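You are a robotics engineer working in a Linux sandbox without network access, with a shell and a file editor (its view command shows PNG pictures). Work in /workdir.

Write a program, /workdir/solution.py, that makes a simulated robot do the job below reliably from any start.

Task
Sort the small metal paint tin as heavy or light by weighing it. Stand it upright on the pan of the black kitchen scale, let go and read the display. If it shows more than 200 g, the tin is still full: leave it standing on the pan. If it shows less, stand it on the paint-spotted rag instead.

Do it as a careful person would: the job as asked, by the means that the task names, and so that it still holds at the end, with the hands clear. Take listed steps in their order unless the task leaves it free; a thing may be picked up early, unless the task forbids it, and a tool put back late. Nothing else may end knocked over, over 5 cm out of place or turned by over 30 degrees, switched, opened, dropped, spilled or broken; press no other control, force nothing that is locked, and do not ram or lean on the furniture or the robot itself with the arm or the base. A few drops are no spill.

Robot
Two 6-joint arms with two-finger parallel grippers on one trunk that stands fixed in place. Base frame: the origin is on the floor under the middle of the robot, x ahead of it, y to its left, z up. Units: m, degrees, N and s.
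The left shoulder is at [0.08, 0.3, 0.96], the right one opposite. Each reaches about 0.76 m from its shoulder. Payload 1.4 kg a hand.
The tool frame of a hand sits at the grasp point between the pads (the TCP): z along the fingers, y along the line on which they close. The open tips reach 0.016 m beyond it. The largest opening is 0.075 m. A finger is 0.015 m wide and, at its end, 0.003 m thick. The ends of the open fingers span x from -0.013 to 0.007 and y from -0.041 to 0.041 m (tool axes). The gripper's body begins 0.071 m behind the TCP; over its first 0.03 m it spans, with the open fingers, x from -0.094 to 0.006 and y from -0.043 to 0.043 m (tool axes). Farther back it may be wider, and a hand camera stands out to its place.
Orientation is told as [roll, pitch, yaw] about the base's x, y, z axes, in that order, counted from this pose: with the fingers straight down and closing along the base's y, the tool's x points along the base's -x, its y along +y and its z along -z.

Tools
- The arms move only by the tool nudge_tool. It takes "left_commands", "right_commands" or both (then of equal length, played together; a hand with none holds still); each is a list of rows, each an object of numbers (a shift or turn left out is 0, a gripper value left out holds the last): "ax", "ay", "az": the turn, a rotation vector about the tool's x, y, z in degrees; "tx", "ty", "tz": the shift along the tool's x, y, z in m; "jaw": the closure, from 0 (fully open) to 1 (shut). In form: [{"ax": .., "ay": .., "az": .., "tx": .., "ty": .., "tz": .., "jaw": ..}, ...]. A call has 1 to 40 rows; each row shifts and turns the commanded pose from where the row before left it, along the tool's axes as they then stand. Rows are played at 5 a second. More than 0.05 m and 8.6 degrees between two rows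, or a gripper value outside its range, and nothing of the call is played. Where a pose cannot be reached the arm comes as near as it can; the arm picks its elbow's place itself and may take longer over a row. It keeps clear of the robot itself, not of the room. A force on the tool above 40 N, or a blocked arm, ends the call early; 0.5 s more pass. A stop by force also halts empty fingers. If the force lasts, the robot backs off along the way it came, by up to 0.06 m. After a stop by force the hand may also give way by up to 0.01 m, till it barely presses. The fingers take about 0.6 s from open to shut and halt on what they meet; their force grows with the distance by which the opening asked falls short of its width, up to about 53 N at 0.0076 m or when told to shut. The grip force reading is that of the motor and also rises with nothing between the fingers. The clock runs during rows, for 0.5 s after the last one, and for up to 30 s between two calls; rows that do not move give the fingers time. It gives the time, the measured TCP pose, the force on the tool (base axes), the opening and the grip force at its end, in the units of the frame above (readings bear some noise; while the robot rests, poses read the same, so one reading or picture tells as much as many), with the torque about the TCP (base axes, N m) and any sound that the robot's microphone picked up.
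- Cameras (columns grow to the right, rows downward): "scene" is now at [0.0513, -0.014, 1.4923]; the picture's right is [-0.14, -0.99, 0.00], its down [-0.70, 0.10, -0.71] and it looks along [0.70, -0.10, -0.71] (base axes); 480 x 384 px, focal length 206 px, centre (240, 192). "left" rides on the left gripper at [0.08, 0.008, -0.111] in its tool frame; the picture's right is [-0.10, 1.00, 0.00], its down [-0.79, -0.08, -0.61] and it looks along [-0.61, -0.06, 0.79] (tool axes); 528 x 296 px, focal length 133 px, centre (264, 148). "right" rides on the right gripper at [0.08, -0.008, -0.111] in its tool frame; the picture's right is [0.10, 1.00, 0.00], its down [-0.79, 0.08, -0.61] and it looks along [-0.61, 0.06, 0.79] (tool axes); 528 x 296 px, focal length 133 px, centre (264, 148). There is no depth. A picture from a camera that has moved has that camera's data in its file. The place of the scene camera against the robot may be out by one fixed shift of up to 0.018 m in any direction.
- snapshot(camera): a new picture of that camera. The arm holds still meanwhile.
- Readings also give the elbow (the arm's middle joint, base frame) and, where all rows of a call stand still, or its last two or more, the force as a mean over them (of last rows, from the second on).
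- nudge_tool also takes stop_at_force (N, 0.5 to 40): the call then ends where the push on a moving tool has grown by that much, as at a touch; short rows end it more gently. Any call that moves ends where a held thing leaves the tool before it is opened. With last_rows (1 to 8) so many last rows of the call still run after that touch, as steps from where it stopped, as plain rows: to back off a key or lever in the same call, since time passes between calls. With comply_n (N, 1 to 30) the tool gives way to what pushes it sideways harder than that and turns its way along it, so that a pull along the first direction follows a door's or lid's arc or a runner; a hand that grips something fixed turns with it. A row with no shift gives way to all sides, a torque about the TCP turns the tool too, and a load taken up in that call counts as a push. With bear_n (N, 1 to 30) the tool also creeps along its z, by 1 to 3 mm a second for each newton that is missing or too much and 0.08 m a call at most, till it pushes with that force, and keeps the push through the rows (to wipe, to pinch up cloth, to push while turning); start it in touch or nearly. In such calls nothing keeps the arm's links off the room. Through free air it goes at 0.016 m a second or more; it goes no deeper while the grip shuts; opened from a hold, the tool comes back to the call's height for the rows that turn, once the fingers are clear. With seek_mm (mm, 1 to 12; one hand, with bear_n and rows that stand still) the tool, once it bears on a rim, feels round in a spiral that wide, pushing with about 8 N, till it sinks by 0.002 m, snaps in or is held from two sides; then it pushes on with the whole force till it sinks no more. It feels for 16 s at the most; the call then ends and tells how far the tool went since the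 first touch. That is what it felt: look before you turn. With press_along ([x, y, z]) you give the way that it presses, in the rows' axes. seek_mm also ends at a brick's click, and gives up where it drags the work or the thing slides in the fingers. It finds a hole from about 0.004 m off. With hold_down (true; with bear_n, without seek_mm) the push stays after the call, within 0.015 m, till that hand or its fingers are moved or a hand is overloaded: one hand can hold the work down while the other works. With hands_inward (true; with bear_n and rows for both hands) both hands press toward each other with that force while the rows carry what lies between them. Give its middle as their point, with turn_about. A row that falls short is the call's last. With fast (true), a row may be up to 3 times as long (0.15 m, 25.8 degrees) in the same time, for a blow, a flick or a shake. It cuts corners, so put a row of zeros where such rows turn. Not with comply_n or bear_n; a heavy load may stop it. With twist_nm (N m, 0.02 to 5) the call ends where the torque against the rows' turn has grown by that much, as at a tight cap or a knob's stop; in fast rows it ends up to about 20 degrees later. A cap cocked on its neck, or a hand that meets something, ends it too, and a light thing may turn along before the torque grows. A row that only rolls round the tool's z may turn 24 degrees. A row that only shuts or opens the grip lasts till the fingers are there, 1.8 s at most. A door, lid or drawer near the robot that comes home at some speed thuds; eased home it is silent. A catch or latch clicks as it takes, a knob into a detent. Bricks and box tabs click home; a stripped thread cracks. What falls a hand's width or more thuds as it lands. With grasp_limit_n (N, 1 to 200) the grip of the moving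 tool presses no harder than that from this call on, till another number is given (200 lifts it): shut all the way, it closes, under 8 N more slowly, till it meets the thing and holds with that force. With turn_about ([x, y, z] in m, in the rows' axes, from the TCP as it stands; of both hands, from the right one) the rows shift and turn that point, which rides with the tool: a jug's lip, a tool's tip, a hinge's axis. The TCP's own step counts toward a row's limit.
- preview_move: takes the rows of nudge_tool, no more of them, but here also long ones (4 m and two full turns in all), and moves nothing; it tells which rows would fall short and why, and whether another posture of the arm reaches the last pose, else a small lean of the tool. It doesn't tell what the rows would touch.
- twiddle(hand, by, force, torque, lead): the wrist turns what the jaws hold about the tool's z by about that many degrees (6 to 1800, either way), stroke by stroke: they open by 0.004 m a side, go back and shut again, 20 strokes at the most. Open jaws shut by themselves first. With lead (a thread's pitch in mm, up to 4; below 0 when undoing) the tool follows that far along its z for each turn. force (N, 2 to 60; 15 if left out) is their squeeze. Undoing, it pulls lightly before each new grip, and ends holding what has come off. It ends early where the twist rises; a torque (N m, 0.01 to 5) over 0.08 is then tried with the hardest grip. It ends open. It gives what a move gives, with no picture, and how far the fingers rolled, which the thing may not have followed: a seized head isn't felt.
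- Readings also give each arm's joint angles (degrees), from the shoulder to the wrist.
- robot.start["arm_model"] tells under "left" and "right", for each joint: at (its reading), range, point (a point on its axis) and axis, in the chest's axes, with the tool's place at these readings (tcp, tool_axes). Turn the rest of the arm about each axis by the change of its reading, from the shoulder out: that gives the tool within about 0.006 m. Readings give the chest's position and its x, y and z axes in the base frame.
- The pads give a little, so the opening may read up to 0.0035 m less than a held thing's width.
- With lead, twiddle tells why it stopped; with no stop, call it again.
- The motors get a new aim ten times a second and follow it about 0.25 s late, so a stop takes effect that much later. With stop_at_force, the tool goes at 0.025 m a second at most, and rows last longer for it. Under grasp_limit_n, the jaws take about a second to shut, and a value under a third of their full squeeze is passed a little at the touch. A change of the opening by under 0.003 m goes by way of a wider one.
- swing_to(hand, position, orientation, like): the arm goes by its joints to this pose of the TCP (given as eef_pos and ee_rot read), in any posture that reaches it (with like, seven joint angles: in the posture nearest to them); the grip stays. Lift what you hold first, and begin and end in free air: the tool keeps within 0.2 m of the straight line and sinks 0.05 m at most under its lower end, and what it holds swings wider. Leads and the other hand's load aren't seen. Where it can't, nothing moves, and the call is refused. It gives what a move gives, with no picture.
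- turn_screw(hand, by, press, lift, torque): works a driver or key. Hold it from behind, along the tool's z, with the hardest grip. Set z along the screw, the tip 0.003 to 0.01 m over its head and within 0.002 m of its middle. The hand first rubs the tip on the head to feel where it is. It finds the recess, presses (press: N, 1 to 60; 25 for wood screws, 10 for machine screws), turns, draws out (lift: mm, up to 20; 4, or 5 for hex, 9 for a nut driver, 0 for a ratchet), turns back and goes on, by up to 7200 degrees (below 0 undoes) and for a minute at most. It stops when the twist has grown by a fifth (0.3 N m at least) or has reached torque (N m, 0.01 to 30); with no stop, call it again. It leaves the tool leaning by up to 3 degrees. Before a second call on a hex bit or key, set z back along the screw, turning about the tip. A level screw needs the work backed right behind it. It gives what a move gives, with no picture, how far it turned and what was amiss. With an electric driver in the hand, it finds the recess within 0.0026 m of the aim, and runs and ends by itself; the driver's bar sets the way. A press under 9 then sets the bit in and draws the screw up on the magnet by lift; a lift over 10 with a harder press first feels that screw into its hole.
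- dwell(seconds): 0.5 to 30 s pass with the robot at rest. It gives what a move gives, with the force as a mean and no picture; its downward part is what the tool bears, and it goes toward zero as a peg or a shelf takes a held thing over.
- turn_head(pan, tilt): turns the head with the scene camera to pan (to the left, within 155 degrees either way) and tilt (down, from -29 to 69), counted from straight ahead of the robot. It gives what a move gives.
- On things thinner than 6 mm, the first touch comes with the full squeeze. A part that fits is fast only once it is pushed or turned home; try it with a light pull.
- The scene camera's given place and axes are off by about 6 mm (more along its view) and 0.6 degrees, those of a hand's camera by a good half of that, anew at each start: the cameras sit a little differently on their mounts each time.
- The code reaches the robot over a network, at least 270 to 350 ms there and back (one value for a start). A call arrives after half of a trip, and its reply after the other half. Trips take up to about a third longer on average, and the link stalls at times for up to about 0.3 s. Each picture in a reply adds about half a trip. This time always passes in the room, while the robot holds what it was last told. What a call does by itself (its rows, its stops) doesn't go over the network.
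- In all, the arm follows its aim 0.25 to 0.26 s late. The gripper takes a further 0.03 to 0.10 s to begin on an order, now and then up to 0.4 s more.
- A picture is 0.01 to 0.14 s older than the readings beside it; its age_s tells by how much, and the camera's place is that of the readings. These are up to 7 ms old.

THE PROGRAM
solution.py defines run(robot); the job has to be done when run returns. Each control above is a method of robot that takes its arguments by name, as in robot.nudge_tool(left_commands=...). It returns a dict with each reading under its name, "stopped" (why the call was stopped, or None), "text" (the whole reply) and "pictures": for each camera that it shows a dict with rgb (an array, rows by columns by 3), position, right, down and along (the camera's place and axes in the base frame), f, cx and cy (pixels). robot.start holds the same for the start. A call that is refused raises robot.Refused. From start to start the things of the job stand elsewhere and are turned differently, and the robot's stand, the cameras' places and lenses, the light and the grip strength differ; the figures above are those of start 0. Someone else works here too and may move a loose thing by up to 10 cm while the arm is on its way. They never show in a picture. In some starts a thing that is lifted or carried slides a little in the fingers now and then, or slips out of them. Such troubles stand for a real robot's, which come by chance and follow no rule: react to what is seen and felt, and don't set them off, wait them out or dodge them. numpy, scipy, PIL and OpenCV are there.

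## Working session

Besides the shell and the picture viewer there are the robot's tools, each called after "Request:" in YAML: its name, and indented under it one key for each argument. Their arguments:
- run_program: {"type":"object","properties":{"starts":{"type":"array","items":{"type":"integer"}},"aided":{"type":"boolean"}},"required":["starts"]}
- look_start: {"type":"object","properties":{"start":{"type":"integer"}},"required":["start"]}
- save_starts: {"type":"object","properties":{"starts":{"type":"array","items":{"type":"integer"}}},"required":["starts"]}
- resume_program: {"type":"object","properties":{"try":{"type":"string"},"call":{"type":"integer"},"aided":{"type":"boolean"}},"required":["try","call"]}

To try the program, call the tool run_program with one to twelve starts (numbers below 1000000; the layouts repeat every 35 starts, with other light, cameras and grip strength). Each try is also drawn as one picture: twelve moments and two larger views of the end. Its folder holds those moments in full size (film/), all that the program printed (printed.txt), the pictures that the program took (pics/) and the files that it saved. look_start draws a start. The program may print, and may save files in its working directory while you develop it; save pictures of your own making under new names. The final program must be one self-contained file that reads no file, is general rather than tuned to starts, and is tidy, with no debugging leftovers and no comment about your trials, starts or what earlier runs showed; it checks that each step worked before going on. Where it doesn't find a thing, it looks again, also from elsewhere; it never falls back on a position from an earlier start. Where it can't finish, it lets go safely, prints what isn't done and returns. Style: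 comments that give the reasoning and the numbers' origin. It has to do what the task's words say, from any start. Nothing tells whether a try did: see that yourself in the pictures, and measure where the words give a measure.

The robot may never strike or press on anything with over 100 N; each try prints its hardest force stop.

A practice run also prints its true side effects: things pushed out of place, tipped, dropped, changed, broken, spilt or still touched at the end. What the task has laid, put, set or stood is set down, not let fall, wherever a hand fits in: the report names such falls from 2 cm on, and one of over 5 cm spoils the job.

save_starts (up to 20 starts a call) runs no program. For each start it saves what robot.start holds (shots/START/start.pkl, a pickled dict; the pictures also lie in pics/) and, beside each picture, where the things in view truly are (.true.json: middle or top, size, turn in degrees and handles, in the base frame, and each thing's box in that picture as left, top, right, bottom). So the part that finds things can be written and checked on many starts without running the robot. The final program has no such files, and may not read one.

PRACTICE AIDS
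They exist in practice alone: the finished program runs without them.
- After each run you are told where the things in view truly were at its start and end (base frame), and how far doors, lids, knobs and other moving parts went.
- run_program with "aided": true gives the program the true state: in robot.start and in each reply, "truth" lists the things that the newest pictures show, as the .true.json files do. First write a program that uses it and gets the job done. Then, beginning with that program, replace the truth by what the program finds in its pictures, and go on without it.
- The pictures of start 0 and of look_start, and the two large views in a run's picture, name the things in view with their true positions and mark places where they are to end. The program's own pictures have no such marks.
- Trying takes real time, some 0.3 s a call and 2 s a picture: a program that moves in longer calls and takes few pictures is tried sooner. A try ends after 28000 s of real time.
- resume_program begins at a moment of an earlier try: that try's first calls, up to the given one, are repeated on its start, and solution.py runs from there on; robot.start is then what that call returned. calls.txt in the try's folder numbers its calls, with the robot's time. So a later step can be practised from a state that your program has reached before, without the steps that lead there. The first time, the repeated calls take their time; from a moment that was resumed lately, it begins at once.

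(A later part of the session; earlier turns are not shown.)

```bash
cd /workdir && cat > dev/t32.py <<'EOF'
import glob,cv2,numpy as np
rows=[]
tiles=[]
for s in range(25,35):
    d='runs/025_start%d/pics/'%s
    hand=sorted(glob.glob(d+'*_left.png')+glob.glob(d+'*_right.png'))[-1]
    scene=sorted(glob.glob(d+'*_scene.png'))[-1]
    a=cv2.imread(hand)[::-1,::-1][86:296,134:394]; b=cv2.resize(cv2.imread(scene)[110:250,110:370],(390,210),interpolation=cv2.INTER_CUBIC)
    t=np.ascontiguousarray(np.hstack([a,b])); cv2.putText(t,str(s),(5,22),0,0.8,(0,255,255),2); tiles.append(t)
cv2.imwrite('v1.png',np.vstack([np.hstack(tiles[i:i+2]) for i in range(0,10,2)]))
EOF
python3 dev/t32.py; cut -c1-90 runs/025_start28/calls.txt | awk '{print $1,$2,$3,$4,$5,$6}' | tr '\n' ';' | cut -c1-3500; md5sum solution.py dev/sol.py
```

```text
1 2.8 s nudge_tool  ;2 5.9 s nudge_tool  ;3 7.3 s turn_head  ;4 7.6 s snapshot  ;5 13.3 s nudge_tool  ;6 16.1 s nudge_tool  ;7 16.4 s snapshot  ;8 18.0 s snapshot  ;9 21.6 s nudge_tool  ;10 22.0 s snapshot  ;11 24.8 s nudge_tool  ;12 25.2 s snapshot  ;13 27.4 s nudge_tool  ;14 27.7 s snapshot  ;15 30.2 s nudge_tool  ;16 30.6 s snapshot  ;17 32.5 s nudge_tool  ;18 32.8 s snapshot  ;19 35.0 s nudge_tool  ;20 35.3 s snapshot  ;21 37.4 s nudge_tool  ;22 37.8 s snapshot  ;23 40.0 s nudge_tool  ;24 40.5 s snapshot  ;25 43.7 s nudge_tool  ;26 44.0 s snapshot  ;27 46.5 s nudge_tool  ;28 46.9 s snapshot  ;29 50.4 s nudge_tool  ;30 50.7 s snapshot  ;31 53.3 s nudge_tool  ;32 53.7 s snapshot  ;33 56.3 s nudge_tool  ;34 56.6 s snapshot  ;35 59.0 s nudge_tool  ;36 59.3 s snapshot  ;37 61.6 s nudge_tool  ;38 62.0 s snapshot  ;39 64.6 s nudge_tool  ;40 65.0 s snapshot  ;41 67.5 s nudge_tool  ;42 67.8 s snapshot  ;43 70.7 s nudge_tool  ;44 71.0 s snapshot  ;45 73.2 s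 nudge_tool  ;46 73.6 s snapshot  ;47 76.0 s nudge_tool  ;48 76.4 s snapshot  ;49 79.1 s nudge_tool  ;50 79.5 s snapshot  ;51 80.6 s snapshot  ;52 84.2 s nudge_tool  ;53 85.9 s nudge_tool  ;54 87.8 s nudge_tool  ;55 89.7 s nudge_tool  ;56 91.6 s nudge_tool  ;57 93.9 s nudge_tool  ;58 95.7 s nudge_tool  ;59 98.8 s nudge_tool  ;60 100.6 s nudge_tool  ;61 100.9 s snapshot  ;62 105.5 s nudge_tool  ;63 108.3 s nudge_tool  ;64 108.8 s snapshot  ;65 110.2 s snapshot  ;66 114.2 s nudge_tool  ;67 114.6 s snapshot  ;68 117.2 s nudge_tool  ;69 117.6 s snapshot  ;70 121.1 s nudge_tool  ;71 122.8 s nudge_tool  ;72 125.3 s nudge_tool  ;73 127.0 s nudge_tool  ;74 127.3 s snapshot  ;
72282e15245a1b371a9904ee242f12a1  solution.py
72282e15245a1b371a9904ee242f12a1  dev/sol.py
```

View /workdir/v1.png

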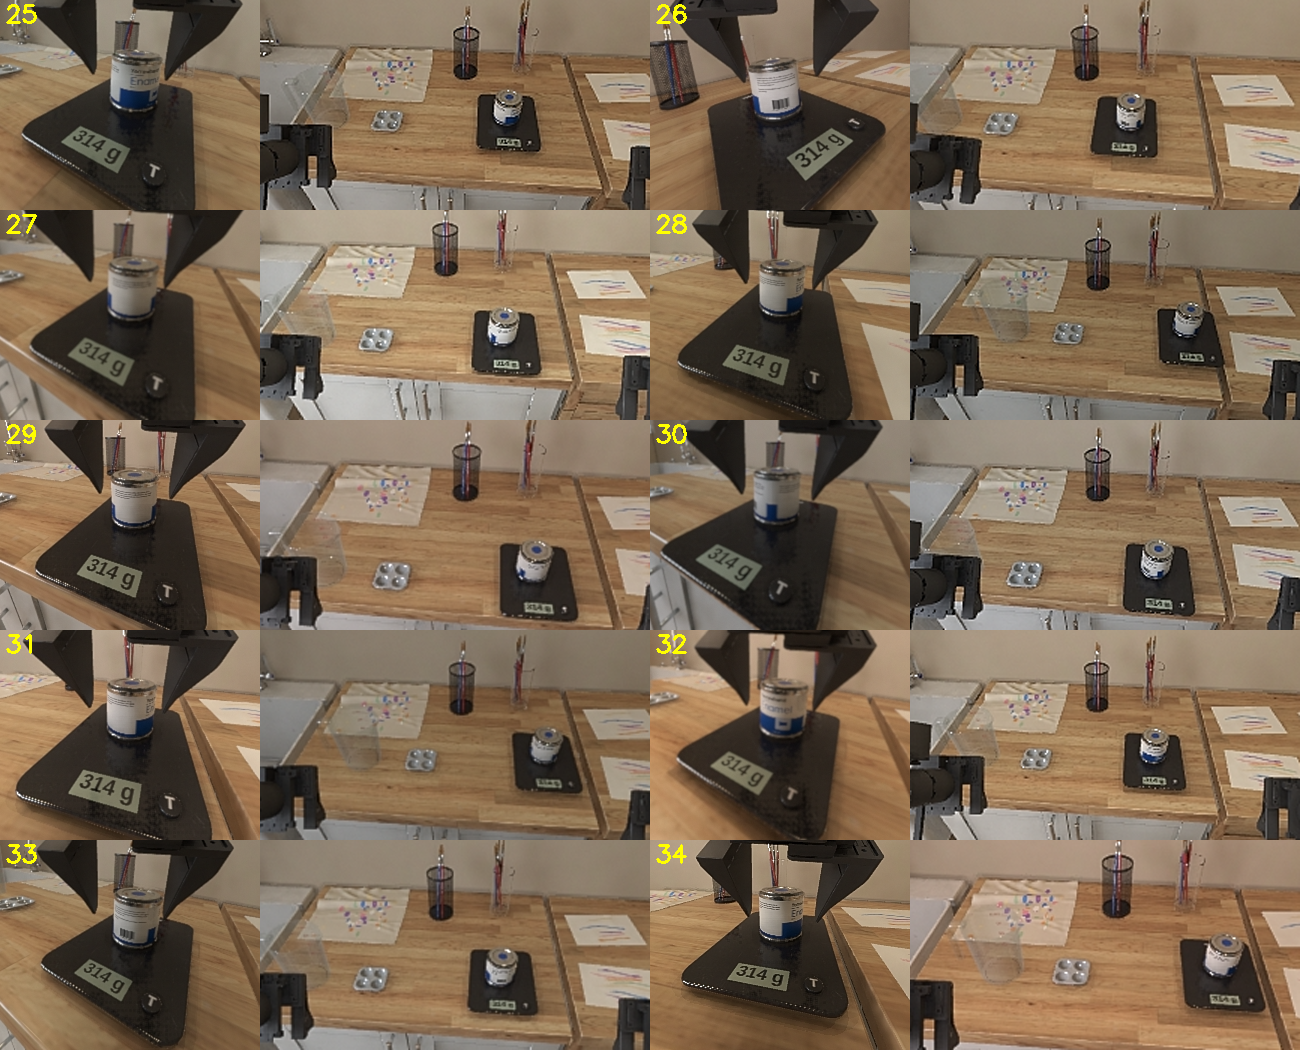

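View /workdir/runs/025_start28/film.png

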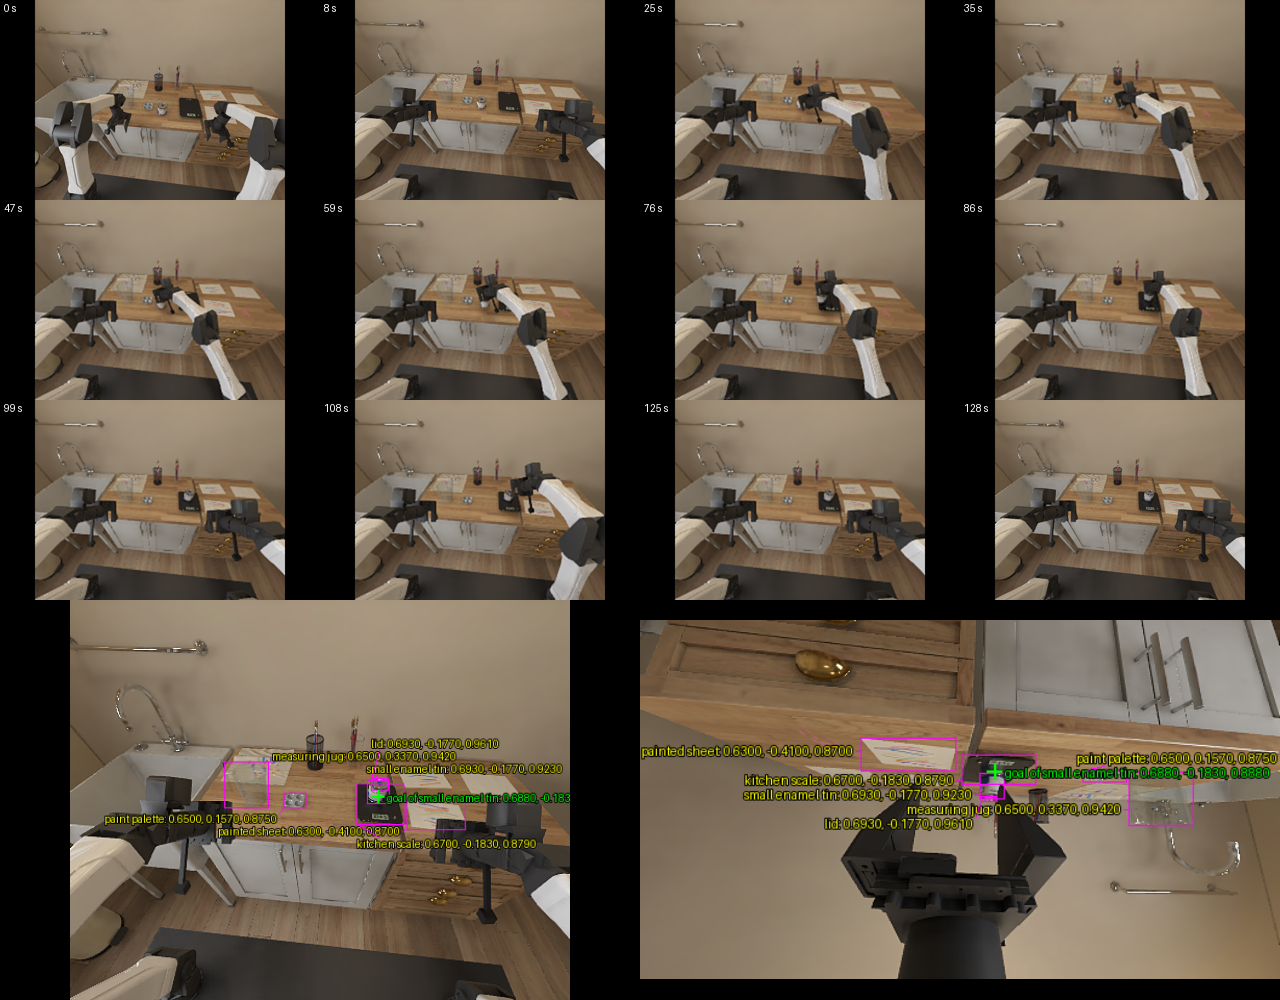

